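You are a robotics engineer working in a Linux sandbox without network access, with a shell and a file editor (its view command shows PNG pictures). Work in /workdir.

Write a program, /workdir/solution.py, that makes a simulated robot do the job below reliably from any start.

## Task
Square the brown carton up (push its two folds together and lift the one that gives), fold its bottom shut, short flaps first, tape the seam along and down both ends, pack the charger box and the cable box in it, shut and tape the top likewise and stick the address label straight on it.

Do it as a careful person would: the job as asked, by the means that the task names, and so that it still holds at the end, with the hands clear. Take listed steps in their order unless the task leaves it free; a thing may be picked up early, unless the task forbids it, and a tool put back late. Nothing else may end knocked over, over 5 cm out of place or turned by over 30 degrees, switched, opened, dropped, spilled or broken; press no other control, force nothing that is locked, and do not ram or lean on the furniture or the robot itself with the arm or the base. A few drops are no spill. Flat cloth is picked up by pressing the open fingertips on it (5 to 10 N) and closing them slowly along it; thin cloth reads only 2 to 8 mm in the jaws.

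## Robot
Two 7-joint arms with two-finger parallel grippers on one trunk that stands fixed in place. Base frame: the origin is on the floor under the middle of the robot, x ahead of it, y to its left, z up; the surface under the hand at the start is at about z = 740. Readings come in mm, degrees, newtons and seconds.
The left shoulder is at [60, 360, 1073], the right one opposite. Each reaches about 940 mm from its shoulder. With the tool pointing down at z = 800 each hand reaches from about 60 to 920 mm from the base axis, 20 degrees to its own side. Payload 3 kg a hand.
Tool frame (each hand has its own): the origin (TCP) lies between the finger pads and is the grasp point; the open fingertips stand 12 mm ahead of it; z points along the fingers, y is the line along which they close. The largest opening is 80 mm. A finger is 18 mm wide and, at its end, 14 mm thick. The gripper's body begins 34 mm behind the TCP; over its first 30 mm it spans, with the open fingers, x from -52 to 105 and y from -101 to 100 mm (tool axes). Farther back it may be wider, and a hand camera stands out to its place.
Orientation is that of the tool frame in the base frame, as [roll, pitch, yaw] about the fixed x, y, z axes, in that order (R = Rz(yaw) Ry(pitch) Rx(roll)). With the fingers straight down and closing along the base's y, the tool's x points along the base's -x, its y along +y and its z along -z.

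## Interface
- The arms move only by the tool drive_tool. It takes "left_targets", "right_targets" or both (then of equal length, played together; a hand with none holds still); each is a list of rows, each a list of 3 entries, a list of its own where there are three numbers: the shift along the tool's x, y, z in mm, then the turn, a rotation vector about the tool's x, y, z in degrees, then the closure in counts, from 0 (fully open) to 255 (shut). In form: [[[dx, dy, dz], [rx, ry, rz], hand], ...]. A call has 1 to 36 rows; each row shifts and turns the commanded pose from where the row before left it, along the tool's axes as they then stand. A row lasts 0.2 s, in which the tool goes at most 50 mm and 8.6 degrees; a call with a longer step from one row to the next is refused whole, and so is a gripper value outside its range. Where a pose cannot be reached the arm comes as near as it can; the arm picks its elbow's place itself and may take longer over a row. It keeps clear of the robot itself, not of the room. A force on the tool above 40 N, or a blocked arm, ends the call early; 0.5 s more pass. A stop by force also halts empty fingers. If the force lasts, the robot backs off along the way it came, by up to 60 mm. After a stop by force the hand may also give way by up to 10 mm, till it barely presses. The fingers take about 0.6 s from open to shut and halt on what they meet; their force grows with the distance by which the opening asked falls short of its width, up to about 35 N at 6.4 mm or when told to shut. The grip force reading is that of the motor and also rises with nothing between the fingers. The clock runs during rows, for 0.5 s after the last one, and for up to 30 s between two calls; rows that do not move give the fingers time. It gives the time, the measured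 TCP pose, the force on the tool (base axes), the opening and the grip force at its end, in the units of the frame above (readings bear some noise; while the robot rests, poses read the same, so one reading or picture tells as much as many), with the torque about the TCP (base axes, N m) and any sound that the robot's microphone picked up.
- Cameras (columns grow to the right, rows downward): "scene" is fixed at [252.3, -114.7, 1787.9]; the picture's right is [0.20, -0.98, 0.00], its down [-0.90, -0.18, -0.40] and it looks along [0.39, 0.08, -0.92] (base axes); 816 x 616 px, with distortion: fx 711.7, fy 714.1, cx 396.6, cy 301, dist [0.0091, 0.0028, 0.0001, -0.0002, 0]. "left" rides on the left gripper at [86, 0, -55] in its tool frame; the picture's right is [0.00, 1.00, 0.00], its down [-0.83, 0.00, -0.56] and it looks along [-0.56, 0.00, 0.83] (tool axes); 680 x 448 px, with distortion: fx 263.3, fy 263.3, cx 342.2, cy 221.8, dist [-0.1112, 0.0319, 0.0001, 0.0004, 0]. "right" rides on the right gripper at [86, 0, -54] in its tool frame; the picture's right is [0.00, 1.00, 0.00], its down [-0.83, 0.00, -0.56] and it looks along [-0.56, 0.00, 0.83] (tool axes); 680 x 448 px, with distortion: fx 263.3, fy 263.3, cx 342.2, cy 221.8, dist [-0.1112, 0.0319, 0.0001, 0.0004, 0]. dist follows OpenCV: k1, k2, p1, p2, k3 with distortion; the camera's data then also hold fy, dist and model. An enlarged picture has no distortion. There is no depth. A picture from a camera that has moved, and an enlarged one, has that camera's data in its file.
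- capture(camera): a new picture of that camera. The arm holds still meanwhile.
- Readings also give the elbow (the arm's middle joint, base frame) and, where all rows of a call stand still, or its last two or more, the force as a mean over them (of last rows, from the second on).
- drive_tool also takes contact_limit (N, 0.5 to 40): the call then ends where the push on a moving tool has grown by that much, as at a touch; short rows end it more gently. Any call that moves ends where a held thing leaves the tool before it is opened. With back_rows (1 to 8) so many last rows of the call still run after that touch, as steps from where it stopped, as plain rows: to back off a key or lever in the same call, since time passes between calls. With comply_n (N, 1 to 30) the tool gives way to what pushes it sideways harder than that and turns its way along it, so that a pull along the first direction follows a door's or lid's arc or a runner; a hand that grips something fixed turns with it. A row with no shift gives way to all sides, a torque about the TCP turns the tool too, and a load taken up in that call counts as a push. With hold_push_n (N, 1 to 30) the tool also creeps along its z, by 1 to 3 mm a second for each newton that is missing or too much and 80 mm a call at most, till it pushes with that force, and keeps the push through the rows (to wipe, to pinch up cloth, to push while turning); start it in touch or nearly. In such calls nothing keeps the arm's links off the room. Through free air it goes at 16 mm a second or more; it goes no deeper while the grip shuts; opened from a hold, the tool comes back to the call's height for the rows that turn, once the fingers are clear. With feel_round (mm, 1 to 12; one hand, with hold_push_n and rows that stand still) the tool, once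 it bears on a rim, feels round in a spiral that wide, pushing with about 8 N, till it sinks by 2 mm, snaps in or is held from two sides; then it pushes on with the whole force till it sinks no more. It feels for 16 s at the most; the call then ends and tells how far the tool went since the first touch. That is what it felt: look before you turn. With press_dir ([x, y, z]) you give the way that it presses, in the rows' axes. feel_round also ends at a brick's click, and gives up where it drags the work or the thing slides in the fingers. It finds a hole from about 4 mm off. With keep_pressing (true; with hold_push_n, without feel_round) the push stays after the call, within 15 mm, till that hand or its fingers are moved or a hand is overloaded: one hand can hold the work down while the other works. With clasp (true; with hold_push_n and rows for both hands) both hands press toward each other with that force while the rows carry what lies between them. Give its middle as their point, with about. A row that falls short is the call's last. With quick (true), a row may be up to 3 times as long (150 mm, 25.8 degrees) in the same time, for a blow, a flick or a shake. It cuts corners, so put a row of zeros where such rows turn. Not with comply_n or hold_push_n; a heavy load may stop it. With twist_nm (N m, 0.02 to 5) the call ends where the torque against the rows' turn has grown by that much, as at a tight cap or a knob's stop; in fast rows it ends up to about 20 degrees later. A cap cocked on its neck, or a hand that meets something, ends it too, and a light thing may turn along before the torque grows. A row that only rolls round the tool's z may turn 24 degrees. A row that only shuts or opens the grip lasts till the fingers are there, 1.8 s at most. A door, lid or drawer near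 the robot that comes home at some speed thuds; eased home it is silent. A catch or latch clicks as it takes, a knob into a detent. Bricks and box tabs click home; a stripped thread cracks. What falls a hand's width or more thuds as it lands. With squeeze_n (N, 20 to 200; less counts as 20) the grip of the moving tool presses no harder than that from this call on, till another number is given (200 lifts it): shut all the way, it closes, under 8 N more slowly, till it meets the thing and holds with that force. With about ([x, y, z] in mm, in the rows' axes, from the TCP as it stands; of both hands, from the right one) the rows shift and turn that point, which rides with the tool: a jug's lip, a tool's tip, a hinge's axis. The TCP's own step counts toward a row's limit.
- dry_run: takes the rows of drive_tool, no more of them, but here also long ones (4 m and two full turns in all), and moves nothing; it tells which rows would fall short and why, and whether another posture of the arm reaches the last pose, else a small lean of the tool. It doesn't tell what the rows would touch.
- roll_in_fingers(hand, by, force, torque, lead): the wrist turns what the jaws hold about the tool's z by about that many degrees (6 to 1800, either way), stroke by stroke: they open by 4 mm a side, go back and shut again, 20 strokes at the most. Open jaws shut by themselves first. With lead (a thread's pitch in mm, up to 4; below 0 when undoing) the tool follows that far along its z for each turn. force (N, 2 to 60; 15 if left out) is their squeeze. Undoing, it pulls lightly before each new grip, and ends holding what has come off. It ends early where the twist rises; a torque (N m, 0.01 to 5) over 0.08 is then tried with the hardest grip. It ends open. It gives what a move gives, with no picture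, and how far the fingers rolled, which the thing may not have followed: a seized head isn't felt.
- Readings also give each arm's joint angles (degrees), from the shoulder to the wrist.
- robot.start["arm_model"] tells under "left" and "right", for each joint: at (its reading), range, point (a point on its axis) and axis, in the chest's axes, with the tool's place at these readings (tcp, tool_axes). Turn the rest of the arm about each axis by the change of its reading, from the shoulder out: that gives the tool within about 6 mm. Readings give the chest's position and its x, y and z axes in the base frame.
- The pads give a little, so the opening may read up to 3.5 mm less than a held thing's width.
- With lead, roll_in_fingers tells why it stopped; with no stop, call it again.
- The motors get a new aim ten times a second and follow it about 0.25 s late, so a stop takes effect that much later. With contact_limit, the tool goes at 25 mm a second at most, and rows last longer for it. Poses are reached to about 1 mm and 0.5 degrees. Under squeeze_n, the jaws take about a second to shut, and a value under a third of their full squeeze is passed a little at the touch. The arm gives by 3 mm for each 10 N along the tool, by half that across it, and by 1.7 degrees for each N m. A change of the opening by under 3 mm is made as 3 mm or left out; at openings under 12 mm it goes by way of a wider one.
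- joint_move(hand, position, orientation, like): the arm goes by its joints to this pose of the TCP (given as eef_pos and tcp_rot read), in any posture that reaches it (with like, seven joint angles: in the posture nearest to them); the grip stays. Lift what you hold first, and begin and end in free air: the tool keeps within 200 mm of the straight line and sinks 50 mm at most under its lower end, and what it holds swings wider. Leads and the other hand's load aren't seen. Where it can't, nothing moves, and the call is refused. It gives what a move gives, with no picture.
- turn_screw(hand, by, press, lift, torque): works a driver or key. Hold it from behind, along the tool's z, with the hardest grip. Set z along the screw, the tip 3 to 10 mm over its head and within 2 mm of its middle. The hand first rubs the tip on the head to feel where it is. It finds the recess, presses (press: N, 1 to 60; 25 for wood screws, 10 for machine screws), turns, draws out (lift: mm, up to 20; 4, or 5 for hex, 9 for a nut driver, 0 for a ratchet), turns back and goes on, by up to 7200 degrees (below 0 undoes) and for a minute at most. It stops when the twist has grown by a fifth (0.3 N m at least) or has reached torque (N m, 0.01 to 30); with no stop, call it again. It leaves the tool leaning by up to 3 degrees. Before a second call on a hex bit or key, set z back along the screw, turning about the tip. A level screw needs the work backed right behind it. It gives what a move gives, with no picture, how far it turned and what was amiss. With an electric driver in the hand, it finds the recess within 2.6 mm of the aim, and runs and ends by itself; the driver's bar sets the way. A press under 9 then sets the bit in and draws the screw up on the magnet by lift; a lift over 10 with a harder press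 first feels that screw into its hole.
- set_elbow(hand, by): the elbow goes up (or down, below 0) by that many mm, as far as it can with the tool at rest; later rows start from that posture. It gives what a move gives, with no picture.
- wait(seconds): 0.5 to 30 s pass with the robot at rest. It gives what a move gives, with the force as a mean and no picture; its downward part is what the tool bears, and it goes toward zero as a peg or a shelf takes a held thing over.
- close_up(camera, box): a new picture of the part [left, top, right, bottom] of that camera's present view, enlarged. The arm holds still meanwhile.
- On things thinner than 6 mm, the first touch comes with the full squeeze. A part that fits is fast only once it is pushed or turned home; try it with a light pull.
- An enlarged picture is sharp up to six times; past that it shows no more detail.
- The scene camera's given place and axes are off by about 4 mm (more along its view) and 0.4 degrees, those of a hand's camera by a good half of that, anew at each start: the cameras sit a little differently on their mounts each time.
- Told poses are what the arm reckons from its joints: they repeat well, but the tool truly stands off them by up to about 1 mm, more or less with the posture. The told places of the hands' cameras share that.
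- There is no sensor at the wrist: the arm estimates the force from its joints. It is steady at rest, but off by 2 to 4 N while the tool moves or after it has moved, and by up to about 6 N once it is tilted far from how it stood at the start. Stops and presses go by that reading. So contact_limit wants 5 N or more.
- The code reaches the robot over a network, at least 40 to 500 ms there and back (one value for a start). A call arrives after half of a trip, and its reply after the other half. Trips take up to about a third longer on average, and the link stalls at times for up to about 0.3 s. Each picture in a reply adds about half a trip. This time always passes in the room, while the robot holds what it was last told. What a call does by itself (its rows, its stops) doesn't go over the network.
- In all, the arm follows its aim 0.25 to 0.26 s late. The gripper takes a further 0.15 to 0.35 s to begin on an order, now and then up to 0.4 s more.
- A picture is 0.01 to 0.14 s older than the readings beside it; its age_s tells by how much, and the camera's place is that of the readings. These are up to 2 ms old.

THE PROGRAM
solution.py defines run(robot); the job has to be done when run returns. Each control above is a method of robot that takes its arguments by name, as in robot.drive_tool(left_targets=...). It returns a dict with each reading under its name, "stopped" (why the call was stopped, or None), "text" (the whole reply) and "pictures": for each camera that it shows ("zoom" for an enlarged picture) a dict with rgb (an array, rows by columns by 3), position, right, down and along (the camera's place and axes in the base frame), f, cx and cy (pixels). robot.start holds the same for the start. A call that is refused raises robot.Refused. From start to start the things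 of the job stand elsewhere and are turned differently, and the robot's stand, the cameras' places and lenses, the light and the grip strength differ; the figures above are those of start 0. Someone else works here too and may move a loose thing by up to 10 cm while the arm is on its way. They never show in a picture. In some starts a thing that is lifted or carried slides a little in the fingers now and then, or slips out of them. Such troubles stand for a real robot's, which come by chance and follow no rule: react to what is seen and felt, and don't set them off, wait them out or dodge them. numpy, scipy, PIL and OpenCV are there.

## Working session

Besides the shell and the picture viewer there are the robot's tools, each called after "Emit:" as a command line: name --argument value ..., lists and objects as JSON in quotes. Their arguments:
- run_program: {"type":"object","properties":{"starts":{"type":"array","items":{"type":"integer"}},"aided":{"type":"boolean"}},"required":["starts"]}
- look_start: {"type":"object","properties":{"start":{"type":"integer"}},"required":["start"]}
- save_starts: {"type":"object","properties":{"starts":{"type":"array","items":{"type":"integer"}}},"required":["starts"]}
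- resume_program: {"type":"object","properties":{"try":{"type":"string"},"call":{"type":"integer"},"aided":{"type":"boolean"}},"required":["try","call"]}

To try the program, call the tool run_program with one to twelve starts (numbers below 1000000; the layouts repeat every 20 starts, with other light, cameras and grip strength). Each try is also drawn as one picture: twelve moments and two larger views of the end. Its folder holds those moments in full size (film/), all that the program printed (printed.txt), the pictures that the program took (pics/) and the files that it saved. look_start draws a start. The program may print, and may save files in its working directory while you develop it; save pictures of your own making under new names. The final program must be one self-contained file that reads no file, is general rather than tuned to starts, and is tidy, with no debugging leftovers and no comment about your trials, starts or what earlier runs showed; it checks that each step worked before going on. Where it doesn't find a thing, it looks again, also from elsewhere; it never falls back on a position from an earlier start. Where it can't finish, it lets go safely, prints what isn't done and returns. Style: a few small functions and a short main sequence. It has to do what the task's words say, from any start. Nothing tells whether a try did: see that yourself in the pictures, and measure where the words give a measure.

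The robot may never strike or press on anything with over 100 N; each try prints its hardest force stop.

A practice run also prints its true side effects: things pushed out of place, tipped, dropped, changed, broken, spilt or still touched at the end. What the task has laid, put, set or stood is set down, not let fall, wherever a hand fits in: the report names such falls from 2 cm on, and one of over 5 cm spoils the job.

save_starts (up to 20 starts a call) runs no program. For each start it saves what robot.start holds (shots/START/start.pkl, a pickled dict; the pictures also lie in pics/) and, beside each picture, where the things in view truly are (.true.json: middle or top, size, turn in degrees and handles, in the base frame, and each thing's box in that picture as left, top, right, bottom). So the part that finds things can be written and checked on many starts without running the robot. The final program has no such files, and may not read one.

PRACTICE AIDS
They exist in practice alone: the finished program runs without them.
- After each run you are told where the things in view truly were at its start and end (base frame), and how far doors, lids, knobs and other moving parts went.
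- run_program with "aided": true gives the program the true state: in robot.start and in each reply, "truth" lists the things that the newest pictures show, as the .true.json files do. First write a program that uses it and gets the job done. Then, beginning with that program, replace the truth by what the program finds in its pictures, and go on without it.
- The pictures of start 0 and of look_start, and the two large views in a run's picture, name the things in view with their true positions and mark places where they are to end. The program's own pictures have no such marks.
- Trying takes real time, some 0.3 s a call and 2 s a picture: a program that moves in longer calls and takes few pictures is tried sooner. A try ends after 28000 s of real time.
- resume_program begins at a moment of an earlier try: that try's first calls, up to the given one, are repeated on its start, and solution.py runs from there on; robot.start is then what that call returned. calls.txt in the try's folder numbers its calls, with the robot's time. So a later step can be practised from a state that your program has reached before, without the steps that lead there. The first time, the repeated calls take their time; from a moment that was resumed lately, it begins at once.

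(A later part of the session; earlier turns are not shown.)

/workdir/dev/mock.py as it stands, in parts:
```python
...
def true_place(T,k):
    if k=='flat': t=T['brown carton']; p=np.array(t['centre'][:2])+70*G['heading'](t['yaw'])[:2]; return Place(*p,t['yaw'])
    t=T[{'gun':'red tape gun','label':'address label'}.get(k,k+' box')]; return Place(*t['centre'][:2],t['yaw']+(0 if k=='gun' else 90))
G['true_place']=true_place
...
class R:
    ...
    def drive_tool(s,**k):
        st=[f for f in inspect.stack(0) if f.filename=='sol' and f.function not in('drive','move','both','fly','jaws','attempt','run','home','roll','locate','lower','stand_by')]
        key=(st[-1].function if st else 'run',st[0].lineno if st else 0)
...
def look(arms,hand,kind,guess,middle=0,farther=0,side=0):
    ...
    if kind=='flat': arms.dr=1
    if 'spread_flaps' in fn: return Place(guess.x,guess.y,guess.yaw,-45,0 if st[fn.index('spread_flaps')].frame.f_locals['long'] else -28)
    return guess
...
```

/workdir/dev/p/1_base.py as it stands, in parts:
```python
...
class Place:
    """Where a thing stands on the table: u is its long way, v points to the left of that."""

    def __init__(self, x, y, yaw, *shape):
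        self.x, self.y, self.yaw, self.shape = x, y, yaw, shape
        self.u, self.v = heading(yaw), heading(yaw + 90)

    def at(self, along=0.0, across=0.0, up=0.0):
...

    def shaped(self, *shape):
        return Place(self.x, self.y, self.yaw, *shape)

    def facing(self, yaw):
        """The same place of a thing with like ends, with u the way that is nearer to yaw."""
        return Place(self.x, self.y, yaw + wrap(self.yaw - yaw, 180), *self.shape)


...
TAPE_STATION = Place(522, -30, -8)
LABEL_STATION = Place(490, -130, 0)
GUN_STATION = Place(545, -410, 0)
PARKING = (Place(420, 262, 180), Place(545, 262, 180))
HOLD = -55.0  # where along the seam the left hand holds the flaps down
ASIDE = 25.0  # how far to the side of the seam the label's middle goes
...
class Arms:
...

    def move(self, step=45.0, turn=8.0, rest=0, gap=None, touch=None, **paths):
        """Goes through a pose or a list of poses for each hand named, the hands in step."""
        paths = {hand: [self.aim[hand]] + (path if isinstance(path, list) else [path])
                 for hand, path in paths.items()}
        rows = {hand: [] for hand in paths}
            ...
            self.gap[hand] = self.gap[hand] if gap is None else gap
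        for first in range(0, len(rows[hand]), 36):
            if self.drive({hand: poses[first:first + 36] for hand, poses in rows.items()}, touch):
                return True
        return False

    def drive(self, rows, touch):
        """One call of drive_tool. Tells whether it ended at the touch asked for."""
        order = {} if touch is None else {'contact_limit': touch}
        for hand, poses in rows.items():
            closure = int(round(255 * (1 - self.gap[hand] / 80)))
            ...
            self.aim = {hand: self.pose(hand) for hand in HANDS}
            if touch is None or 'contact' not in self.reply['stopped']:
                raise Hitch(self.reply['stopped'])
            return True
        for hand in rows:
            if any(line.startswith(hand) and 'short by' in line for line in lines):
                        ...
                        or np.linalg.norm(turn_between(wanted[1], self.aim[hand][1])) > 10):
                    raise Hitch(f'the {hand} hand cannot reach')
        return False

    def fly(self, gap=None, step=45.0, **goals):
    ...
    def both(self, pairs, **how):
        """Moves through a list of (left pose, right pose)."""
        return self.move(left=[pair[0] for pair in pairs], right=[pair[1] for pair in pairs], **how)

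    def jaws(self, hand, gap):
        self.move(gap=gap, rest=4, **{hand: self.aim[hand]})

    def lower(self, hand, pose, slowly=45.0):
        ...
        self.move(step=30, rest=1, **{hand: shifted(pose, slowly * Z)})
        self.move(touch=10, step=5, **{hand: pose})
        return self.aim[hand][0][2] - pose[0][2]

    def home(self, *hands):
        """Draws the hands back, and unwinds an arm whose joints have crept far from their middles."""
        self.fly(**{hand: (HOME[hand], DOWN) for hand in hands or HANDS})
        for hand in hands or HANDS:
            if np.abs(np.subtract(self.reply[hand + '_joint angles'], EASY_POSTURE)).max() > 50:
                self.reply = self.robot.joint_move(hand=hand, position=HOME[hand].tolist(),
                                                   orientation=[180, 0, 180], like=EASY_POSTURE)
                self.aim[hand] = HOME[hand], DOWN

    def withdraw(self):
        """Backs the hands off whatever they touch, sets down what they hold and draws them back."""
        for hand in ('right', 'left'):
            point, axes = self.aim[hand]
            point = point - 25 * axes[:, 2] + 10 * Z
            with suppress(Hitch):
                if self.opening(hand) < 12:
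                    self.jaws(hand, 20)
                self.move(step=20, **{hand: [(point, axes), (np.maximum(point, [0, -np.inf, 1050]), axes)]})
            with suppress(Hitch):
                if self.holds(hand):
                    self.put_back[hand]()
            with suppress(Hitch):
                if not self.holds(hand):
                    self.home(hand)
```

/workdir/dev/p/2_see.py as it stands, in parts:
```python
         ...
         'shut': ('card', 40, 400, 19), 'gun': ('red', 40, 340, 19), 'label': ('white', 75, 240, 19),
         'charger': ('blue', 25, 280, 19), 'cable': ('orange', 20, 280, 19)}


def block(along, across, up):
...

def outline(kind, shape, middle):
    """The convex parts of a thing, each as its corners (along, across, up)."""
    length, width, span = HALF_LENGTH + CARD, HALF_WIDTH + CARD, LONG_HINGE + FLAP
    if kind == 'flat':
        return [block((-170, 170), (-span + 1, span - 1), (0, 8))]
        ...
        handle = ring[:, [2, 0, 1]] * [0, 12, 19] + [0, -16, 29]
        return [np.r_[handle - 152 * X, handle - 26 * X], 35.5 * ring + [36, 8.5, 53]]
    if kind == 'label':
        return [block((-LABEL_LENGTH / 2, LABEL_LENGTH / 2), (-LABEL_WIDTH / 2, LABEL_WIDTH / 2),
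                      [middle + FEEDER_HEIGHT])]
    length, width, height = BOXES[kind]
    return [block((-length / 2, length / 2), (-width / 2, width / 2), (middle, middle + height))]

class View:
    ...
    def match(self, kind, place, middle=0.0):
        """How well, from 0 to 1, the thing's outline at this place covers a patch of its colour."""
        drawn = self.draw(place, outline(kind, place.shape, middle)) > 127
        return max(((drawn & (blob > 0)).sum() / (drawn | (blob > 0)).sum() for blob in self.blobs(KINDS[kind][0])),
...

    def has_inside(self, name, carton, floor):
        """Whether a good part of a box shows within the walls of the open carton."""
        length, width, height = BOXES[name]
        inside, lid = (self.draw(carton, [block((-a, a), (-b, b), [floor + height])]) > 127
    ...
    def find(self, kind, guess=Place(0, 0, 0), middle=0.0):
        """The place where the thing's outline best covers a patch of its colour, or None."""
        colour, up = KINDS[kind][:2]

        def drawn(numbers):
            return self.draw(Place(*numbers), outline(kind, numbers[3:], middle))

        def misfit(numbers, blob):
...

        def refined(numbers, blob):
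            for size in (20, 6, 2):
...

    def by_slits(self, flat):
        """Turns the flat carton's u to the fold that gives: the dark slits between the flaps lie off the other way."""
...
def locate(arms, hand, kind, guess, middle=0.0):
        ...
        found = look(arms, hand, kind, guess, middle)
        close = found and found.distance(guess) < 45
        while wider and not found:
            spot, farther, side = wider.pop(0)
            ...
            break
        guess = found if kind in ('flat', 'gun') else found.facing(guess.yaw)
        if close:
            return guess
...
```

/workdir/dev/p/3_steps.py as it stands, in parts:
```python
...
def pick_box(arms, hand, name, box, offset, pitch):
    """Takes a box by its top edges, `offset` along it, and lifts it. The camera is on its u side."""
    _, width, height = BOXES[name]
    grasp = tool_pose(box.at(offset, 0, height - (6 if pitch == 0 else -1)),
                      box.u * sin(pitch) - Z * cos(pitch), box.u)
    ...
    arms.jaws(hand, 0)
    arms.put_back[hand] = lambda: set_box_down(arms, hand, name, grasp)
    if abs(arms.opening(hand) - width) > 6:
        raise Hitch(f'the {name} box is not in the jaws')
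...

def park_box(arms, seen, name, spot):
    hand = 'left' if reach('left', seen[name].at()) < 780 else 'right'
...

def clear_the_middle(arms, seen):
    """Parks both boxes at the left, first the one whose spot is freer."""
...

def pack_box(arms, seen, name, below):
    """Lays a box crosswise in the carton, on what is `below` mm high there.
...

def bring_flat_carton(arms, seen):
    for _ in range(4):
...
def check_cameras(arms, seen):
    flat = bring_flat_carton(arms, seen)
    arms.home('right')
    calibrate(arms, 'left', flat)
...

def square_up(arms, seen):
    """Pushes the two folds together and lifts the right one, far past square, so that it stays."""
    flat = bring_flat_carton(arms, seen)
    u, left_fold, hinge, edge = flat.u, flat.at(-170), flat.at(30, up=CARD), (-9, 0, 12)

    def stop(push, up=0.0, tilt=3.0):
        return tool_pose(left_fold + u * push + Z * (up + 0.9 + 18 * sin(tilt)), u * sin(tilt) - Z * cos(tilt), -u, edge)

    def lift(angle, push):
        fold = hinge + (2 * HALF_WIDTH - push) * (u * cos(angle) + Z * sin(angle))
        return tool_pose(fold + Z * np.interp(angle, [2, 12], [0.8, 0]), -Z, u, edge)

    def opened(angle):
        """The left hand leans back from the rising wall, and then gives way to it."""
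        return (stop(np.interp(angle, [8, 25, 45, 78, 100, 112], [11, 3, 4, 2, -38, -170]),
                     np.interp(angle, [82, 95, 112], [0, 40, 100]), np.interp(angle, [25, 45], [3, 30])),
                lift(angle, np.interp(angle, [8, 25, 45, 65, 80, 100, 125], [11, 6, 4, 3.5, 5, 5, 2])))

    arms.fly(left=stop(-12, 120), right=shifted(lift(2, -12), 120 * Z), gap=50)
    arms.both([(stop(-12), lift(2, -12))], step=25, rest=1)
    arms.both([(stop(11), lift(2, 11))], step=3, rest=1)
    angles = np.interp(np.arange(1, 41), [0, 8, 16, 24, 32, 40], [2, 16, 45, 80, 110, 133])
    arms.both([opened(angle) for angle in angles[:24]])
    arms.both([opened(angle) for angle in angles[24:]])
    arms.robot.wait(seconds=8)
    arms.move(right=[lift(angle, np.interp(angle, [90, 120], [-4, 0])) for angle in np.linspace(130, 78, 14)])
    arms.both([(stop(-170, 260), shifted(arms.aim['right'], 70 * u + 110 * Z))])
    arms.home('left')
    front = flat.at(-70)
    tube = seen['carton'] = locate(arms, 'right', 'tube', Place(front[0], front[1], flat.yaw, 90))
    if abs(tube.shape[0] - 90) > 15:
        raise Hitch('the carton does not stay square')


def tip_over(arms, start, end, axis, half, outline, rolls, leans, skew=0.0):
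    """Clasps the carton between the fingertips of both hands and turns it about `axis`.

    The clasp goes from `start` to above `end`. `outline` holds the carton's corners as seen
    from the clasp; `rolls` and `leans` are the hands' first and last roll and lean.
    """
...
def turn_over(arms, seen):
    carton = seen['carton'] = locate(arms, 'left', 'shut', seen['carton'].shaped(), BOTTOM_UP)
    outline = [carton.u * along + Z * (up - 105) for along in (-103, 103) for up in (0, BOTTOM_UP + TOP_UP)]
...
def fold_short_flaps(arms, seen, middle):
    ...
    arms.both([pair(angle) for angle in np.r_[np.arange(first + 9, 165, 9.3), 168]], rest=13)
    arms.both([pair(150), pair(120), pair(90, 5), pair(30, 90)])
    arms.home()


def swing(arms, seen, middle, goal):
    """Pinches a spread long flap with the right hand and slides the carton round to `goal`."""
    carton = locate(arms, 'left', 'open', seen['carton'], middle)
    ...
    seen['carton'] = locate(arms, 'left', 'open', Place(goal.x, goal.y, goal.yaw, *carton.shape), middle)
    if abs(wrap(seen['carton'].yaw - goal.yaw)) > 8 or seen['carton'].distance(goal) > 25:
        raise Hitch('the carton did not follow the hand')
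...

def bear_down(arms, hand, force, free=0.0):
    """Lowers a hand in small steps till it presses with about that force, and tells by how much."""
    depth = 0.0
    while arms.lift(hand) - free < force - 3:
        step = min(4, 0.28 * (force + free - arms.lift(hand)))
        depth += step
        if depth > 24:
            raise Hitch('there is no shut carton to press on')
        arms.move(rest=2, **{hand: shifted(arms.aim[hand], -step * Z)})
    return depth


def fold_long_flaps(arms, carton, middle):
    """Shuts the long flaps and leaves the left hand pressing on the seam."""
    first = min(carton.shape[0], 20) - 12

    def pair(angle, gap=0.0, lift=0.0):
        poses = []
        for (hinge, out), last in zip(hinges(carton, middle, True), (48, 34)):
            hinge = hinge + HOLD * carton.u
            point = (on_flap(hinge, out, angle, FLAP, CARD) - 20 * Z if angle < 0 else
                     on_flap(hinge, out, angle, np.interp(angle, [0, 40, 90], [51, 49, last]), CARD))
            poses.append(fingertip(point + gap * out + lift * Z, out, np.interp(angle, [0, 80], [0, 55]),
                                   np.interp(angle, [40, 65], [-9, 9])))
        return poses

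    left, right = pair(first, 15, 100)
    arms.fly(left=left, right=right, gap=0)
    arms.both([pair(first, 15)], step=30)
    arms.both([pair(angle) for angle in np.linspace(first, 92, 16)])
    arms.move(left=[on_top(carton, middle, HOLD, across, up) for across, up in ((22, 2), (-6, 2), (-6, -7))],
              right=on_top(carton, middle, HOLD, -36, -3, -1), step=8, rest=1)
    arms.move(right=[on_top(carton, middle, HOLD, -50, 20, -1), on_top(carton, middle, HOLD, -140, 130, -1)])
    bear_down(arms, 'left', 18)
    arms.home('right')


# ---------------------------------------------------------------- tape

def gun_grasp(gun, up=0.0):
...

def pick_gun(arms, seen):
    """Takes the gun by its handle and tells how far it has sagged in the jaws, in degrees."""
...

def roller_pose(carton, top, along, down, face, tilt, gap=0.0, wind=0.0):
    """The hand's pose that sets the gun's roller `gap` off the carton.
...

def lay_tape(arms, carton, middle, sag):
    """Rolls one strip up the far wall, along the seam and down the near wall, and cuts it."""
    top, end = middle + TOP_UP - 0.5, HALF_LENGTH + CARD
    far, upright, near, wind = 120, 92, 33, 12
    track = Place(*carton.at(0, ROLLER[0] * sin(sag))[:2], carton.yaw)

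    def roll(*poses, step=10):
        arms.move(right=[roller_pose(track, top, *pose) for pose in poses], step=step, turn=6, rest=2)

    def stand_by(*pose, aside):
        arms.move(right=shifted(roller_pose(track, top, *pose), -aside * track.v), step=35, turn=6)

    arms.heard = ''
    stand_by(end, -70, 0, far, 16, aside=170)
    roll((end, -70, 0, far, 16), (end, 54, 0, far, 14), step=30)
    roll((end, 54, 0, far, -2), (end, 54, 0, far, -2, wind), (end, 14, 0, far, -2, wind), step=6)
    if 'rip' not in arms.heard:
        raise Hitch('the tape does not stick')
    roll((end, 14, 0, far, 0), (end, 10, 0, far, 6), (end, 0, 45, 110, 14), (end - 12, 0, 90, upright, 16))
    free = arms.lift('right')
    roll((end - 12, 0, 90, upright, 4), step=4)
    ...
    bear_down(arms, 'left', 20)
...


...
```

```bash
cd /workdir/dev; cat > e_056.py <<'E'
from ed import *
# ---------------- base
sub(B,'''    """Where a thing stands on the table: u is its long way, v points to the left of that."""
''','''    """Where a thing stands on the table: u is its long way, v points to the left of that.

    `shape` holds angles: a tube's corner, an open carton's long and short flaps, or how far
    a small thing has tipped over about its long way.
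    """
''')
sub(B,'''    def shaped(self, *shape):''','''    def is_at(self, other, mm, degrees):
        return self.distance(other) < mm and abs(wrap(self.yaw - other.yaw)) < degrees

    def tipped(self):
        return self.shape[0] > 45

    def shaped(self, *shape):''')
sub(B,'''LABEL_STATION = Place(490, -130, 0)
GUN_STATION = Place(545, -410, 0)
''','''LABEL_STATION = Place(490, -130, 0)
SIDING = Place(490, 90, -8)
GUN_STATION = Place(545, -410, 0, 0)
''')
sub(B,'''def move(self, step=45.0, turn=8.0, rest=0, gap=None, touch=None, **paths):
        """Goes through a pose or a list of poses for each hand named, the hands in step."""
        paths = {hand: [self.aim[hand]] + (path if isinstance(path, list) else [path])
                 for hand, path in paths.items()}''','''def move(self, left=None, right=None, step=45.0, turn=8.0, rest=0, gap=None, **options):
        """Goes through a pose or a list of poses for each hand named, the hands in step."""
        paths = {hand: [self.aim[hand]] + (path if isinstance(path, list) else [path])
                 for hand, path in zip(HANDS, (left, right)) if path}''')
sub(B,'''        for first in range(0, len(rows[hand]), 36):
            if self.drive({hand: poses[first:first + 36] for hand, poses in rows.items()}, touch):
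                return True
        return False

    def drive(self, rows, touch):
        """One call of drive_tool. Tells whether it ended at the touch asked for."""
        order = {} if touch is None else {'contact_limit': touch}
''','''        for first in range(0, len(rows[hand]), 36):
            self.drive({hand: poses[first:first + 36] for hand, poses in rows.items()}, dict(options))

    def drive(self, rows, order):
        """One call of drive_tool."""
''')
sub(B,'''            if touch is None or 'contact' not in self.reply['stopped']:
                raise Hitch(self.reply['stopped'])
            return True
''','''            raise Hitch(self.reply['stopped'])
''')
sub(B,'''                    raise Hitch(f'the {hand} hand cannot reach')
        return False
''','''                    raise Hitch(f'the {hand} hand cannot reach')
''')
sub(B,'''        return self.move(left=[pair[0]''','''        self.move(left=[pair[0]''')
sub(B,'''    def jaws(self, hand, gap):
        self.move(gap=gap, rest=4, **{hand: self.aim[hand]})
''','''    def jaws(self, hand, gap, **options):
        self.move(gap=gap, rest=4, **{hand: self.aim[hand]}, **options)
''')
sub(B,'''        self.move(touch=10, step=5, **{hand: pose})
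        return self.aim[hand][0][2] - pose[0][2]
''','''        try:
            self.move(contact_limit=10, step=5, **{hand: pose})
        except Hitch as stop:
            if 'as was asked' not in str(stop):
                raise
            self.aim[hand] = shifted(pose, (self.aim[hand][0][2] - pose[0][2]) * Z)
        return self.aim[hand][0][2] - pose[0][2]
''')
s=open(B).read(); i=s.index('    def home(self')
open(B,'w').write(s[:i]+'''    def home(self, *hands):
        """Draws the hands back, and resets an arm that is off its aim or whose joints have crept."""
        self.fly(**{hand: (HOME[hand], DOWN) for hand in hands or HANDS})
        for hand in hands or HANDS:
            if (np.abs(np.subtract(self.reply[hand + '_joint angles'], EASY_POSTURE)).max() > 50
                    or np.linalg.norm(self.pose(hand)[0] - HOME[hand]) > 2.5):
                self.reply = self.robot.joint_move(hand=hand, position=HOME[hand].tolist(),
                                                   orientation=[180, 0, 180], like=EASY_POSTURE)
                self.aim[hand] = HOME[hand], DOWN

    def withdraw(self):
        """Backs the hands off whatever they touch, sets down what they hold and draws them back."""
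        self.reply = self.robot.wait(seconds=1)
        for hand in ('right', 'left'):
            for action in (self.back_off, self.set_down, self.let_go, self.home):
                with suppress(Hitch, self.robot.Refused):
                    action(hand)

    def back_off(self, hand):
        point, axes = self.aim[hand]
        if self.opening(hand) < 12:
            self.jaws(hand, 20)
        point = point + 10 * Z - (25 * axes[:, 2] if axes[2, 2] > -0.45 else 0)
        self.move(step=20, **{hand: [(point, axes), (np.maximum(point, [0, -np.inf, TABLE + 280]), axes)]})

    def set_down(self, hand):
        if self.holds(hand):
            self.put_back[hand]()

    def let_go(self, hand):
        """What could not be put back is lowered where it is, till it touches something."""
        if self.holds(hand):
            point, axes = self.aim[hand]
            while point[2] > TABLE + 25 and self.lower(hand, (point := point - 20 * Z, axes), 20) < 1:
                pass
            self.jaws(hand, 80)
            self.back_off(hand)
''')
# ---------------- see
sub(V,'''         'charger': ('blue', 25, 280, 19), 'cable': ('orange', 20, 280, 19)}
''','''         'charger': ('blue', 25, 280, 19), 'cable': ('orange', 20, 280, 19)}
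SHAPES = {'tube': [(90,), (50,), (10,)], 'gun': [(0,), (90,)], 'charger': [(0,), (90,)], 'cable': [(0,), (90,)]}
''')
sub(V,'''def outline(kind, shape, middle):
    """The convex parts of a thing, each as its corners (along, across, up)."""
    length, width, span = HALF_LENGTH + CARD, HALF_WIDTH + CARD, LONG_HINGE + FLAP
''','''def box_size(name, box):
    length, width, height = BOXES[name]
    return (length, height, width) if box.tipped() else (length, width, height)


def outline(kind, place, middle):
    """The convex parts of a thing, each as its corners (along, across, up)."""
    length, width, span, shape = HALF_LENGTH + CARD, HALF_WIDTH + CARD, LONG_HINGE + FLAP, place.shape
''')
sub(V,'''        return [np.r_[handle - 152 * X, handle - 26 * X], 35.5 * ring + [36, 8.5, 53]]
''','''        hub = 35.5 * ring + [36, 8.5, 53]
        if place.tipped():  # mirrored, and half hidden by the side plate
            return [part * [1, -1, 1] for part in (np.r_[handle - 152 * X, handle - 36 * X],
                                                   np.maximum(hub, [0, 23, 0]))]
        return [np.r_[handle - 152 * X, handle - 26 * X], hub]
''')
sub(V,'''    length, width, height = BOXES[kind]
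''','''    length, width, height = box_size(kind, place)
''')
sub(V,"outline(kind, place.shape, middle)) > 127","outline(kind, place, middle)) > 127")
sub(V,'''            return self.draw(Place(*numbers), outline(kind, numbers[3:], middle))
''','''            return self.draw(Place(*numbers), outline(kind, Place(*numbers), middle))
''')
sub(V,'''"""The place where the thing's outline best covers a patch of its colour, or None."""''','''"""The place where the thing's outline covers the largest fitting patch of its colour, or None."""''')
s=open(V).read(); i=s.index('        def refined(numbers, blob):'); j=s.index('    def by_slits')
open(V,'w').write(s[:i]+'''        def refined(numbers, blob, sizes):
            for size in sizes:
                simplex = numbers + size * np.eye(len(numbers) + 1, len(numbers))
                numbers = minimize(misfit, numbers, (blob,), 'Nelder-Mead', options={
                    'initial_simplex': simplex, 'xatol': size / 20, 'fatol': 1, 'maxfev': 200}).x
            return misfit(numbers, blob), tuple(numbers)

        for blob in self.blobs(colour):
            spot, fits = centre(blob), []
            for shape in SHAPES.get(kind, [guess.shape]):
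                starts = [np.r_[2 * spot - centre(drawn([*spot, yaw, *shape])), yaw, shape]
                          for yaw in guess.yaw + np.arange(0, 360, 15)]
                costs = [misfit(start, blob) for start in starts]
                fits += [refined(starts[i], blob, (20, 6)) for i in {0, np.argmin(costs)} if costs[i] < 0.8]
            least, numbers = min(fits, default=(1, ()))
            if least < 0.3:  # the patch may include a neighbour of the same colour
                least, numbers = refined(numbers, blob & cv2.dilate(drawn(numbers), np.ones((19, 19))), (4, 2))
            if least < 0.09:
                return self.by_slits(Place(*numbers)) if kind == 'flat' else Place(*numbers)
        return None

'''+s[j:])
E
python e_056.py; sed -i 's/outline(kind,p.shape,mid)/outline(kind,p,mid)/' vtest.py
cat > t9.py <<'E'
from vtest import *
out=open('t9.txt','w')
for f in sorted(glob.glob('/workdir/runs/055*/look_*.pkl')):
    d=pickle.load(open(f,'rb'))
    if 'kind' not in d: continue
    v=View(d['pic'],d['offset']); t=time.time(); p=v.find(d['kind'],Place(0,0,d['yaw'],*d['shape']),d['middle']); t=time.time()-t; o=d['found']
    same=(p is None and o is None) or (p and o and np.hypot(p.x-o[0],p.y-o[1])<1.5 and abs(wrap(p.yaw-o[2],360 if d['kind'] in('gun','flat') else 180))<1 and (d['kind'] not in ('gun','charger','cable') or not p.tipped()))
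    print('ok ' if same else 'DIFF',f[14:],d['kind'],o and np.round(o,1),p and np.round([p.x,p.y,wrap(p.yaw),*p.shape],1),f'{t:.1f}s',file=out,flush=True)
E
timeout 560 python t9.py; grep -c ^ok t9.txt; grep DIFF t9.txt | cut -c1-170
```

```text
183
DIFF 055_start100/look_138.pkl gun None [ 673.2 -161.    33.1  101.3] 0.7s
DIFF 055_start100/look_140.pkl gun None [ 671.7 -163.1   32.3  108.4] 0.6s
DIFF 055_start100/look_144.pkl gun None [ 671.5 -163.    32.   104.6] 0.6s
DIFF 055_start100/look_164.pkl gun None [ 672.7 -161.1   33.1   97.6] 0.6s
DIFF 055_start100/look_166.pkl gun None [ 671.6 -163.1   32.2  111.7] 0.7s
DIFF 055_start100/look_170.pkl gun None [ 671.8 -162.9   32.    94.8] 0.9s
DIFF 055_start102/look_473.pkl label [636.2 255.   90.5] [501.3 -88.8   2.9] 0.3s
DIFF 055_start104/look_089.pkl tube [489.7 -37.3 616.8  88.5] [ 489.2  -38.8 -102.9   89.4] 2.0s
DIFF 055_start105/look_189.pkl flat None [ 596.4 -165.2 -102.9] 0.3s
DIFF 055_start105/look_191.pkl flat None [ 597.1 -165.7 -102.7] 0.3s
DIFF 055_start105/look_193.pkl flat None [ 599.3 -161.1 -103.1] 0.6s
DIFF 055_start105/look_195.pkl flat None [ 596. -165. -103.] 0.4s
DIFF 055_start105/look_197.pkl flat None [ 597.4 -166.6 -102.8] 0.5s
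DIFF 055_start105/look_203.pkl flat None [ 596.7 -165.  -102.9] 0.4s
DIFF 055_start105/look_205.pkl flat None [ 596.9 -165.5 -102.8] 0.4s
DIFF 055_start105/look_207.pkl flat None [ 599.3 -161.4 -103.1] 0.6s
DIFF 055_start105/look_209.pkl flat None [ 596.3 -165.4 -103. ] 0.4s
DIFF 055_start105/look_211.pkl flat None [ 597.2 -166.6 -102.6] 0.4s
DIFF 055_start105/look_217.pkl flat None [ 596.2 -165.2 -102.8] 0.4s
DIFF 055_start105/look_219.pkl flat None [ 597.  -166.  -102.6] 0.4s
DIFF 055_start105/look_221.pkl flat None [ 598.8 -161.1 -102.9] 0.6s
DIFF 055_start105/look_223.pkl flat None [ 596.1 -165.2 -102.8] 0.3s
DIFF 055_start105/look_225.pkl flat None [ 597.7 -166.9 -102.7] 0.4s
DIFF 055_start106/look_083.pkl tube [483.6 -16.5 350.6 105.3] [ 515.9   67.4 -106.3   38.7] 1.8s
```

```bash
cd /workdir/dev; cat > e_056b.py <<'E'
from ed import *
sub(V,'''        colour, up = KINDS[kind][:2]

''','''        colour, up = KINDS[kind][:2]
        period = 360 if kind == 'gun' else 180

''')
sub(V,"for yaw in guess.yaw + np.arange(0, 360, 15)]","for yaw in guess.yaw + wrap(np.arange(0, period, 15), period)]")
sub(V,'''    def has_inside(self, name, carton, floor):
        """Whether a good part of a box shows within the walls of the open carton."""
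        length, width, height = BOXES[name]''','''    def has_inside(self, name, box, carton, floor):
        """Whether a good part of a box shows within the walls of the open carton."""
        length, width, height = box_size(name, box)''')
sub(V,'''        guess = found if kind in ('flat', 'gun') else found.facing(guess.yaw)
''','''        guess = found
''')
sub(V,'''        close = found and found.distance(guess) < 45
''','''        close = found and found.distance(guess) < 45
''')
# ---------------- boxes
sub(S,"    _, width, height = BOXES[name]\n    grasp","    _, width, height = box_size(name, box)\n    grasp")
sub(S,"set_box_down(arms, hand, name, grasp)\n","set_box_down(arms, hand, grasp)\n")
func(S,'set_box_down','''
def set_box_down(arms, hand, pose, above=90.0):
    arms.fly(**{hand: shifted(pose, above * Z)})
    if arms.lower(hand, pose, 30) > 25:
        raise Hitch('something is in the way of the box')
    arms.jaws(hand, arms.opening(hand) + 17)
    arms.move(step=30, **{hand: shifted(pose, above * Z)})
''')
func(S,'park_box','''
def park_box(arms, seen):
    """Moves a box that is still in the way to the left, to the spot that the other one leaves free."""
    choices = [(name, other, spot) for name, other in itertools.permutations(BOXES) for spot in PARKING
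               if min(seen[name].distance(place) for place in PARKING) > 0]
    name, _, spot = max(choices, key=lambda choice: seen[choice[1]].distance(choice[2]))
    hand = 'left' if reach('left', seen[name].at()) < 780 else 'right'
    if hand == 'right':
        arms.fly(left=(HOME['left'] + 260 * Y, DOWN))
    box = seen[name] = locate(arms, hand, name, seen[name])
    grasps = [(box.facing(box.yaw).turned(flip), offset) for flip in (0, 180) for offset in (0, -15, 15, -30, 30)]
    box, offset = max(grasps, key=lambda grasp: min(grasp_room(*grasp, seen['label']), 25)
                      - abs(grasp[1]) / 10 - 12 * grasp[0].u[0])
    grasp = pick_box(arms, hand, name, box, offset, 0)
    set_box_down(arms, hand, tool_pose(spot.at(offset, 0, grasp[0][2] - TABLE), -Z, spot.u))
    confirm(arms, hand, name, spot.shaped(*box.shape))
    seen[name] = spot.shaped(*box.shape)
    arms.home(hand)
''')
sub(S,"box.facing(box.yaw).turned(flip)","box.turned(flip)")
sub(B,'''    def facing(self, yaw):
        """The same place of a thing with like ends, with u the way that is nearer to yaw."""
        return Place(self.x, self.y, yaw + wrap(self.yaw - yaw, 180), *self.shape)
''','''    def turned(self, by):
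        return Place(self.x, self.y, self.yaw + by, *self.shape)

    def facing(self, yaw):
        """The same place of a thing with like ends, with u the way that is nearer to yaw."""
        return self.turned(yaw - self.yaw + wrap(self.yaw - yaw, 180))
''')
func(S,'clear_the_middle','')
func(S,'pack_box','''
def pack_box(arms, seen, name, on=None):
    """Lays a box crosswise in the carton, on its floor or on the other box.

    The hand's body stays above the rim, so a box that has to go deeper is held by one
    end, slanting, and is let go when its other end is down.
    """
    floor = TOP_UP - SHORT_HINGE + CARD / 2 + (box_size(on, seen[on])[2] if on else 0)
    carton = seen['carton'] = locate(arms, 'left', 'open', seen['carton'], TOP_UP)
    if snap(arms, 'left').has_inside(name, seen[name], carton, floor):
        return
    box = seen[name] = locate(arms, 'left', name, seen[name]).facing(180)
    length, _, height = box_size(name, box)
    level = max(floor + height + 2, TOP_UP + SHORT_HINGE - 33)
    lever = length / 2 + 22 if on else length - 10
    slant = next(a for a in range(60) if lever * sin(a) + (height + 2) * cos(a) >= level - floor - 0.01)
    grasp = pick_box(arms, 'left', name, box, length / 2 - lever, slant + 6)
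    arms.move(left=shifted(grasp, 240 * Z))
    set_box_down(arms, 'left', tool_pose(carton.at(0, -10, level), carton.v * sin(6) - Z * cos(6), carton.v), 200)
    if not snap(arms, 'left').has_inside(name, box, carton, floor):
        raise Hitch(f'the {name} box is not in the carton')
''')
# ---------------- dragging
func(S,'drag','''
def bear_down(arms, hand, force, free=0.0):
    """Lowers a hand in small steps till it presses with about that force, and tells by how much."""
    depth = 0.0
    while arms.lift(hand) - free < force - 3:
        step = min(4, 0.28 * (force + free - arms.lift(hand)))
        depth += step
        if depth > 28:
            raise Hitch('there is nothing to press on')
        arms.move(rest=2, **{hand: shifted(arms.aim[hand], -step * Z)})
    return depth


def drag(arms, place, goal, along, up, across=False):
    """Slides a thing over the table under the right hand's open fingertips, set along or across it."""
    turn = wrap(goal.yaw - place.yaw)
    camera = 255 + wrap(place.yaw + (0 if across else 90) + turn / 2 - 255, 180) - turn / 2
    start = tool_pose(place.at(along, 0, up), -Z, heading(camera), (0, 0, 12))
    arms.fly(right=shifted(start, 110 * Z), gap=66)
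    arms.move(right=shifted(start, 45 * Z), step=30, rest=1)
    free = arms.lift('right')
    arms.move(right=[shifted(start, height * Z) for height in (25, 12, 5, 0)], rest=1)
    bear_down(arms, 'right', 15, free)
    point = arms.aim['right'][0] + goal.at(along) - place.at(along)
    end = point, spin(Z, turn) @ start[1]
    arms.move(right=[(point, start[1]), end], step=15, turn=4, rest=1)
    arms.move(right=shifted(end, 110 * Z))


def bring(arms, seen, name, kind, goal, along, up, slack=1):
    """Drags the flat carton or the tape gun till it lies at the goal."""
    for _ in range(7):
        place = seen[name] = locate(arms, 'right', kind, seen[name])
        if place.is_at(goal, 15 * slack, 6 * slack):
            return place
        drag(arms, place, goal, along, up)
        seen[name] = goal
    raise Hitch(f'the {name} does not follow the fingers')
''')
s=open(S).read(); i=s.rindex('def bear_down'); j=s.index('def fold_long_flaps'); open(S,'w').write(s[:i]+s[j:])
func(S,'bring_flat_carton','')
sub(S,'''    flat = bring_flat_carton(arms, seen)
    arms.home('right')''','''    flat = bring(arms, seen, 'carton', 'flat', FLAT_STATION, 0, 7)
    arms.home('right')''')
func(S,'square_up','''
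def square_up(arms, seen):
    """Pushes the two folds together and lifts the right one, far past square, so that it stays."""
    tube = seen['carton'].shape and locate(arms, 'right', 'tube', seen['carton'])
    if not tube or tube.shape[0] < 10:
        seen['carton'] = seen['carton'].shaped()
        flat = bring(arms, seen, 'carton', 'flat', FLAT_STATION, 0, 7)
        tube = Place(*flat.at(-70)[:2], flat.yaw, 2)
    seen['carton'] = tube
    u, edge, first = tube.u, (-9, 0, 12), tube.shape[0]

    def opened(angle, off=0.0, up=0.0):
        """The right hand follows its fold; the left leans back from the rising wall and then gives way."""
        tilt = np.interp(angle, [25, 45], [2, 30])
        push = np.interp(angle, [8, 25, 45, 78, 100, 112], [11, 3, 4, 2, -38, -170]) - off
        rise = np.interp(angle, [20, 35, 82, 95, 112], [1.6, 3, 3, 40, 100]) + 18 * sin(tilt)
        left = tool_pose(tube.at(push - HALF_LENGTH, 0, rise + up), u * sin(tilt) - Z * cos(tilt), -u, edge)
        push = np.interp(angle, [8, 25, 45, 65, 80, 100, 125], [11, 6, 4, 3.5, 5, 5, 2]) - off
        return left, shifted(on_fold(angle, push), up * Z)

    def on_fold(angle, push):
        hinge = tube.at(HALF_LENGTH, 0, CARD + np.interp(angle, [2, 12], [0.8, 0]))
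        return tool_pose(hinge + (2 * HALF_WIDTH - push) * (u * cos(angle) + Z * sin(angle)), -Z, u, edge)

    left, right = opened(first, 23, 120)
    arms.fly(left=left, right=right, gap=50)
    arms.both([opened(first, 23, up) for up in (25, 12, 5, 2, 0)], step=30, rest=1)
    arms.both([opened(first)], step=3, rest=1)
    angles = np.interp(np.arange(1, 41), [0, 8, 16, 24, 32, 40], [2, 16, 45, 80, 110, 133])
    for part in np.split(angles, [24]):
        arms.both([opened(max(angle, first)) for angle in part])
    arms.robot.wait(seconds=8)
    arms.move(right=[on_fold(angle, np.interp(angle, [90, 120], [-4, 0])) for angle in np.linspace(130, 78, 14)])
    arms.both([(shifted(arms.aim['left'], 160 * Z), shifted(arms.aim['right'], 70 * u + 110 * Z))])
    arms.home('left')
    tube = seen['carton'] = locate(arms, 'right', 'tube', tube)
    if abs(tube.shape[0] - 90) > 15:
        raise Hitch('the carton does not stay square')
''')
sub(S,'''    tube = seen['carton']
    skew''','''    tube = seen['carton'] = locate(arms, 'right', 'tube', seen['carton'])
    skew''')
sub(S,'''    arms.both([pair(150), pair(120), pair(90, 5), pair(30, 90)])
    arms.home()
''','''    arms.both([pair(150), pair(120), pair(90, 5), pair(30, 90)])
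    arms.home()
    seen['carton'] = locate(arms, 'left', 'open', carton.shaped(carton.shape[0], 90), middle)
    if seen['carton'].shape[1] < 30:
        raise Hitch('the short flaps do not stay shut')
''')
sub(S,"    if abs(wrap(seen['carton'].yaw - goal.yaw)) > 8 or seen['carton'].distance(goal) > 25:","    if not seen['carton'].is_at(goal, 22, 8):")
# ---------------- gun
s=open(S).read(); i=s.index('def pick_gun'); j=s.index('def roller_pose')
open(S,'w').write(s[:i]+'''def grip_gun(arms, gun, grasp, squeeze):
    arms.fly(right=shifted(grasp, 150 * Z), gap=70)
    confirm(arms, 'right', 'gun', gun)
    if arms.lower('right', grasp, 50) > 2:
        raise Hitch('the fingers do not get round the tape gun')
    arms.jaws('right', 0, squeeze_n=squeeze)
    if abs(arms.opening('right') - 22) > 4:
        arms.jaws('right', 70)
        raise Hitch('the tape gun is not in the jaws')


def take_gun(arms, seen):
    gun = seen['gun'] = locate(arms, 'right', 'gun', seen['gun'])
    if gun.tipped():
        raise Hitch('the tape gun lies upside down')
    grip_gun(arms, gun, gun_grasp(gun), 30)
    seen.setdefault('gun rest', gun)
    arms.put_back['right'] = lambda: lower_gun(arms, seen)
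    return gun


def raise_gun(arms, seen):
    """Takes the gun, stands it up and tells how far it has sagged in the jaws, in degrees."""
    gun = take_gun(arms, seen)
    level = handle_angle(arms)
    arms.move(right=[gun_grasp(gun, 2), gun_grasp(GUN_STATION, 2)], step=20, turn=5)
    seen['gun'] = GUN_STATION
    arms.move(right=[gun_rising(angle) for angle in range(5, 71, 5)] + [shifted(gun_rising(70), 35 * Z)], step=25)
    return handle_angle(arms) - level


def lower_gun(arms, seen):
    arms.move(right=shifted(gun_rising(70), 45 * Z), step=35, turn=6)
    arms.move(right=[shifted(gun_rising(70), 25 * Z), shifted(gun_rising(66), 8 * Z)]
              + [gun_rising(angle) for angle in range(60, -1, -5)], step=25)
    return_gun(arms, seen)


def return_gun(arms, seen):
    """Slides the held gun back to where it lay."""
    rest = seen['gun rest']
    arms.move(right=[gun_grasp(rest, 2), gun_grasp(rest)], step=20, turn=5)
    arms.jaws('right', 70)
    arms.move(right=gun_grasp(rest, 150))
    confirm(arms, 'right', 'gun', rest)
    seen['gun'] = rest
    arms.home('right')


def flip_gun(arms, gun):
    """Lifts the upside-down gun lightly by the end of its handle, so that it swings nose down, and lays it over."""
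    length = 278.0
    nose = gun.at(length - 128, -GUN_GRIP[1], 0)

    def swung(angle, pull, lean, way):
        """The hand's pose when the gun stands on its nose at that angle, with the camera toward the nose or away."""
        point = nose + gun.u * (pull - length * cos(angle)) + Z * (length * sin(angle) + GUN_GRIP[2] * cos(angle))
        return tool_pose(point, gun.u * sin(lean) - Z * cos(lean), way * gun.u)

    grip_gun(arms, gun, swung(0, 0, 0, 1), 20)
    arms.put_back['right'] = lambda: None
    arms.move(right=[swung(angle, -angle / 2, 0, 1) for angle in range(5, 76, 5)], step=25)
    arms.move(right=shifted(swung(90, -100, 0, 1), 30 * Z), step=20)
    arms.fly(right=shifted(swung(90, -60, 0, -1), 30 * Z))
    arms.move(right=shifted(swung(90, -60, 50, -1), 30 * Z), turn=5)
    arms.move(right=[swung(angle, np.interp(angle, [0, 60, 85], [-30, 10, -10]), angle * 50 / 85, -1)
                     for angle in range(85, -1, -5)], step=20, rest=1)
    arms.jaws('right', 70)
    arms.move(right=shifted(arms.aim['right'], 150 * Z))


def recover_gun(arms, seen, middle):
    """Gets a gun that has slipped out of the hand back to where it lay, the right way up."""
    gun = look(arms, 'right', 'gun', Place(620, -280, 0), farther=200)
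    if not gun or gun.distance(seen['carton']) < 290:
        slide_carton(arms, seen, middle, SIDING)
    seen['gun'] = gun or GUN_STATION
    gun = bring(arms, seen, 'gun', 'gun', GUN_STATION, 38, 58, slack=3)
    if gun.tipped():
        flip_gun(arms, gun)
    take_gun(arms, seen)
    return_gun(arms, seen)


def slide_carton(arms, seen, middle, goal):
    """Drags the carton by its shut or half shut flaps, unless it stands at the goal already."""
    for _ in range(4):
        kind = 'open' if seen['carton'].shape else 'shut'
        carton = seen['carton'] = locate(arms, 'left', kind, seen['carton'], middle)
        if carton.is_at(goal, 27, 10):
            return carton
        if carton.shape and carton.shape[0] < 0:
            swing(arms, seen, middle, goal)
            continue
        arms.home('left')
        drag(arms, carton, goal, 0, middle + TOP_UP, across=True)
        arms.home('right')
        seen['carton'] = goal.shaped(*carton.shape)
    raise Hitch('the carton does not follow the fingers')


'''+s[j:])
func(S,'lay_tape','''
def lay_tape(arms, carton, middle, sag):
    """Rolls one strip up the far wall, along the seam and down the near wall, and cuts it."""
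    top, end = middle + TOP_UP - 0.5, HALF_LENGTH + CARD
    far, upright, near, wind = 114, 92, 33, 11
    track = Place(*carton.at(0, ROLLER[0] * sin(sag))[:2], carton.yaw)

    def roll(*poses, step=10, aside=itertools.repeat(0)):
        arms.move(right=[shifted(roller_pose(track, top, *pose), -off * track.v) for pose, off in zip(poses, aside)],
                  step=step, turn=6, rest=2)

    def hold(*spots):
        arms.move(left=[on_top(carton, middle, *spot) for spot in spots], step=15, rest=1)
        bear_down(arms, 'left', 23)

    arms.heard = ''
    roll(*[(end, 48, 0, tilt, 18) for tilt in (40, 65, 90, far, far)], step=30, aside=(380, 300, 220, 140, 0))
    roll((end, 48, 0, far, -2), (end, 48, 0, far, -2, wind), (end, 14, 0, far, -2, wind), step=6)
    if 'rip' not in arms.heard:
        raise Hitch('the tape does not stick')
    roll((end, 14, 0, far, 0), (end, 10, 0, far, 6), (end, 0, 45, 108, 14), (end - 12, 0, 90, upright, 16))
    free = arms.lift('right')
    roll((end - 12, 0, 90, upright, 4), step=4)
    gap = 4 - bear_down(arms, 'right', 13, free)
    roll((HOLD + 103, 0, 90, upright, gap))
    hold((HOLD, -6, 15), (HOLD, 50, 15), (-10, 52, 12), (-10, 52, -7))
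    roll((8 - end, 0, 90, upright, gap))
    roll(*[(8 - end, 0, 90, tilt, gap + 2) for tilt in np.linspace(upright, near, 11)])
    hold((-10, 52, 12), (40, -4, 12), (40, -4, -7))
    roll((-end, 0, 100, near, 4), (-end, 0, 135, near, 10), (-end, 28, 180, near, 8))
    roll((-end, 28, 180, near, -2), (-end, 28, 180, near, -2, -wind), (-end, 57, 180, near, -2, -wind), step=6)
    roll((-end, 57, 180, 55, -2, -wind), (-end, 57, 180, 55, 0))
    roll((-end, 57, 180, 55, 20), (-end, -50, 180, 65, 40), (30, 0, 90, 50), step=25, aside=(0, 0, 240))
    arms.move(left=[on_top(carton, middle, 40, -4, 25), on_top(carton, middle, 40, 160, 150)])
''')
func(S,'shut_and_tape','''
def shut_and_tape(arms, seen, middle):
    """Shuts the long flaps and tapes them while the left hand holds them down, then looks at the tape."""
    if seen['gun'] is not seen.get('gun rest', seen['gun']):
        recover_gun(arms, seen, middle)
    carton = slide_carton(arms, seen, middle, TAPE_STATION)
    if carton.shape:
        seen['carton'] = carton.shaped(50, 90)
        fold_long_flaps(arms, carton, middle)
        sag = raise_gun(arms, seen)
        if abs(sag) > 9:
            raise Hitch('the tape gun has slipped in the jaws')
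        bear_down(arms, 'left', 21)
        lay_tape(arms, carton, middle, sag)
        seen['carton'] = carton.shaped()
        lower_gun(arms, seen)
        carton = seen['carton'] = locate(arms, 'left', 'shut', seen['carton'], middle)
    if tape_gaps(arms, carton, middle):
        seen['carton'] = carton.shaped(90, 90)
        raise Hitch('the tape does not cover the seam and both ends')
    arms.home('left')
''')
sub(S,"    bear_down(arms, 'left', 18)\n","    bear_down(arms, 'left', 21)\n")
sub(S,'''    carton = seen['carton'] = locate(arms, 'right', 'shut', seen['carton'].shaped(), TOP_UP)
    top = 2 * TOP_UP
    if carton.distance(LABEL_STATION) > 25:
        drag(arms, carton, LABEL_STATION, top + 2)
        carton = seen['carton'] = locate(arms, 'right', 'shut', LABEL_STATION, TOP_UP)
''','''    carton, top = slide_carton(arms, seen, TOP_UP, LABEL_STATION), 2 * TOP_UP
    arms.home('left')
''')
sub(S,"locate(arms, 'left', 'shut', seen['carton'].shaped(), BOTTOM_UP)","locate(arms, 'left', 'shut', seen['carton'], BOTTOM_UP)")
# ---------------- main
func(M,'attempt','''
def attempt(arms, step, *details):
    """Does a step and tells whether it worked; after a hitch the hands draw back and it starts over."""
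    for _ in range(5):
        try:
            step(arms, *details)
            return True
        except (Hitch, arms.robot.Refused) as hitch:
            print(f'{step.__name__}: {hitch}')
            arms.withdraw()
    return False
''')
sub(M,"""    ('clearing the middle of the table', clear_the_middle),
""","""    ('moving one box out of the way', park_box),
    ('moving the other box out of the way', park_box),
""")
sub(M,"pack_box, 'charger', 0)","pack_box, 'charger')"); sub(M,"'cable', BOXES['charger'][2])","'cable', 'charger')")
sub(M,'''        try:
            attempt(arms, step, seen, *details)
        except Hitch:
''','''        if not attempt(arms, step, seen, *details):
''')
E
python e_056b.py; grep -n "gun rest\|seen\['gun'\]" p/3_steps.py
```

```text
361:    gun = seen['gun'] = locate(arms, 'right', 'gun', seen['gun'])
365:    seen.setdefault('gun rest', gun)
375:    seen['gun'] = GUN_STATION
389:    rest = seen['gun rest']
394:    seen['gun'] = rest
425:    seen['gun'] = gun or GUN_STATION
500:    if seen['gun'] is not seen.get('gun rest', seen['gun']):
```

```bash
cd /workdir/dev; cat > e_056c.py <<'E'
from ed import *
D='/workdir/dev/p/5_dev.py'
sub(S,"    if seen['gun'] is not seen.get('gun rest', seen['gun']):","    if 'gun rest' in seen:")
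sub(S,"    seen['gun'] = rest\n","    seen['gun'] = seen.pop('gun rest')\n")
sub(S,"110 * Z), gap=66)","110 * Z), gap=80)")
sub(S,'''def take_gun(arms, seen):
''','''def take_gun(arms, seen):
    """Grips the lying gun. Where it lay is kept as its "gun rest" for as long as it is away from there."""
''')
sub(D,"tape_gaps, pick_gun, bear_down, Arms.lower = logged(tape_gaps, 'gaps'), logged(pick_gun, 'sag')","tape_gaps, raise_gun, bear_down, Arms.lower = logged(tape_gaps, 'gaps'), logged(raise_gun, 'sag')")
sub(D,"def drive(self, rows, touch):\n    try:\n        return _drive(self, rows, touch)","def drive(self, rows, order):\n    try:\n        return _drive(self, rows, order)")
sub(D,"'lower', 'stand_by')","'lower', 'hold')")
sub(D,"for h in rows],","for h in (HANDS if f.name == 'lay_tape' else rows)],")
sub(D,"np.linalg.norm(p - old[0]) > 12 or abs(wrap(t.get('yaw', 0) - old[1])) > 8","np.linalg.norm(p - old[0]) > (3 if 'carton' in t['name'] else 12) or abs(wrap(t.get('yaw', 0) - old[1])) > (2 if 'carton' in t['name'] else 8)")
sub(D,'''        try:
            attempt(arms, step, seen, *details)
        except Hitch as e:
''','''        if not attempt(arms, step, seen, *details):
''')
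sub(D,"seen = {k: Place(*v) for k, v in seen.items()}; arms.aim.update(aim)","seen = {k: Place(*v) for k, v in seen.items()}; arms.aim.update(aim)\n        if extra.get('withdraw'): _withdraw(arms)")
E
python e_056c.py; sed -n 70,100p mock.py; grep "^==" ../runs/055_start100/log.txt | tail -2; sed -n 152,160p ../runs/055_start100/log.txt | ./lg.sh | cut -c1-120
```

```text
    t=G['turn_over']
    def to(*a): r.stage=1; return t(*a)
    G['turn_over']=to;  G['run'](r); G['turn_over']=t
    print('layout',n,'time',int(r.t))
    for k,e in r.log.items():
        if verbose or e[0]<12 or e[3]<10 or e[4]<0: print(' ',*k,f'm{e[0]:.0f}',*e[1],f'tab{e[2]:.0f} feed{e[3]:.0f} board{e[4]:.0f}')
for n in sys.argv[2:]: go(int(n),sys.argv[1]=='v')
== 7 turning it for the tape @88
== 8 shutting and taping the bottom @101
#122 t292 lay_tape:890 R[626,-409,1040] F[-1,-2,-2] heard: thud stopped in row 8 (right hand): the held thing left the t
HITCH ['shut_and_tape:925', 'lay_tape:890', 'stand_by:887'] stopped in row 8 (right hand): the held thing left the tool;
#123 t294 withdraw:238 R[626,-409,1039] F[-1,-2,-2]
#124 t296 withdraw:239 R[634,-434,1052] F[-1,-2,-2]
#125 t299 withdraw:245 R[430,-381,1120] F[3,-3,0]
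#126 t302 withdraw:238 L[468,-25,930] F[2,-1,2]
#127 t304 withdraw:239 L[471,-5,1049] F[0,0,-1]
   truth brown carton [534.0, 56.0, 861.0] 171.0 {'tilt': 90}
#128 t308 withdraw:245 L[430,329,1119] F[1,0,1]
```

```bash
cd /workdir/dev; python - <<'E'
from ed import sub
f='mock.py'
sub(f,"t['yaw']+(0 if k=='gun' else 90))","t['yaw']+(0 if k=='gun' else 90),*([] if k=='label' else [0]))")
sub(f,"'lower','stand_by')","'lower','hold')")
sub(f,"    if 'spread_flaps' in fn:","    if kind=='tube': return guess.shaped(90)\n    if 'spread_flaps' in fn:")
sub(f,"    print('layout',n,'time',int(r.t))","    a=G['Arms'](r); a.home(); G['flip_gun'](a,Place(545,-410,0,90))\n    print('layout',n,'time',int(r.t))")
E
timeout 500 python mock.py q 0 2 2>&1 | cut -c1-200
```

```text
The carton is packed, taped and labelled.
layout 0 time 747
  stand_bottom_up 718 right m7 718 [ 371. -132. 1070.] [  3. -50.  32. 167.  80.  42.  19.] tab175 feed285 board438
  stand_bottom_up 719 right m-1 719 [ 431. -199.  895.] [ 90. -88. -97. 143. 150. -17. -98.] tab45 feed297 board343
  stand_bottom_up 724 left m16 724 [ 580.  148. 1049.] [ 57.  57. -76. 106. 105. 143. 103.] tab57 feed8 board220
  shut_and_tape 1025 right m-1 1025 [ 401. -195. 1104.] [-81.  98. 107. 145. 149. -24. -80.] tab149 feed276 board464
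  shut_and_tape 912 right m-1 912 [ 439. -285. 1072.] [-81.  98. 107. 145. 149. -24. -80.] tab90 feed423 board250
  flip_gun 882 right m5 882 [ 297. -524.  867.] [  28.  -72.  -86.  169.  -83.   73. -164.] tab168 feed524 board487
  flip_gun 884 right m5 884 [ 297. -524.  867.] [  28.  -72.  -86.  169.  -83.   73. -164.] tab168 feed524 board487
  flip_gun 941 right m5 941 [ 296. -524.  891.] [  27.  -83.  -83.  169.  -81.   84. -164.] tab192 feed524 board480
  flip_gun 945 right m-1 945 [ 292. -524.  949.] [-76. -60.  47. 173.  59.  61. -77.] tab168 feed523 board526
  flip_gun 947 right m-1 947 [ 267. -524.  867.] [-76. -60.  47. 173.  59.  61. -77.] tab168 feed523 board558
  flip_gun 948 right m-1 948 [ 267. -524.  905.] [-76. -60.  47. 173.  59.  61. -77.] tab206 feed523 board583
The carton is packed, taped and labelled.
layout 2 time 760
  stand_bottom_up 718 right m7 718 [ 371. -132. 1070.] [  3. -50.  32. 167.  80.  42.  19.] tab175 feed261 board438
  stand_bottom_up 719 right m-1 719 [ 431. -199.  895.] [ 90. -88. -97. 143. 150. -17. -98.] tab45 feed257 board343
  shut_and_tape 1025 right m-1 1025 [ 401. -195. 1104.] [-81.  98. 107. 145. 149. -24. -80.] tab149 feed257 board464
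  shut_and_tape 912 right m-1 912 [ 439. -285. 1072.] [-81.  98. 107. 145. 149. -24. -80.] tab90 feed376 board250
  flip_gun 882 right m5 882 [ 297. -524.  867.] [  28.  -72.  -86.  169.  -83.   73. -164.] tab168 feed492 board487
  flip_gun 884 right m5 884 [ 297. -524.  867.] [  28.  -72.  -86.  169.  -83.   73. -164.] tab168 feed492 board487
  flip_gun 941 right m5 941 [ 296. -524.  891.] [  27.  -83.  -83.  169.  -81.   84. -164.] tab192 feed472 board480
  flip_gun 945 right m-1 945 [ 292. -524.  949.] [-76. -60.  47. 173.  59.  61. -77.] tab168 feed468 board526
  flip_gun 947 right m-1 947 [ 267. -524.  867.] [-76. -60.  47. 173.  59.  61. -77.] tab168 feed496 board558
  flip_gun 948 right m-1 948 [ 267. -524.  905.] [-76. -60.  47. 173.  59.  61. -77.] tab206 feed496 board583
```

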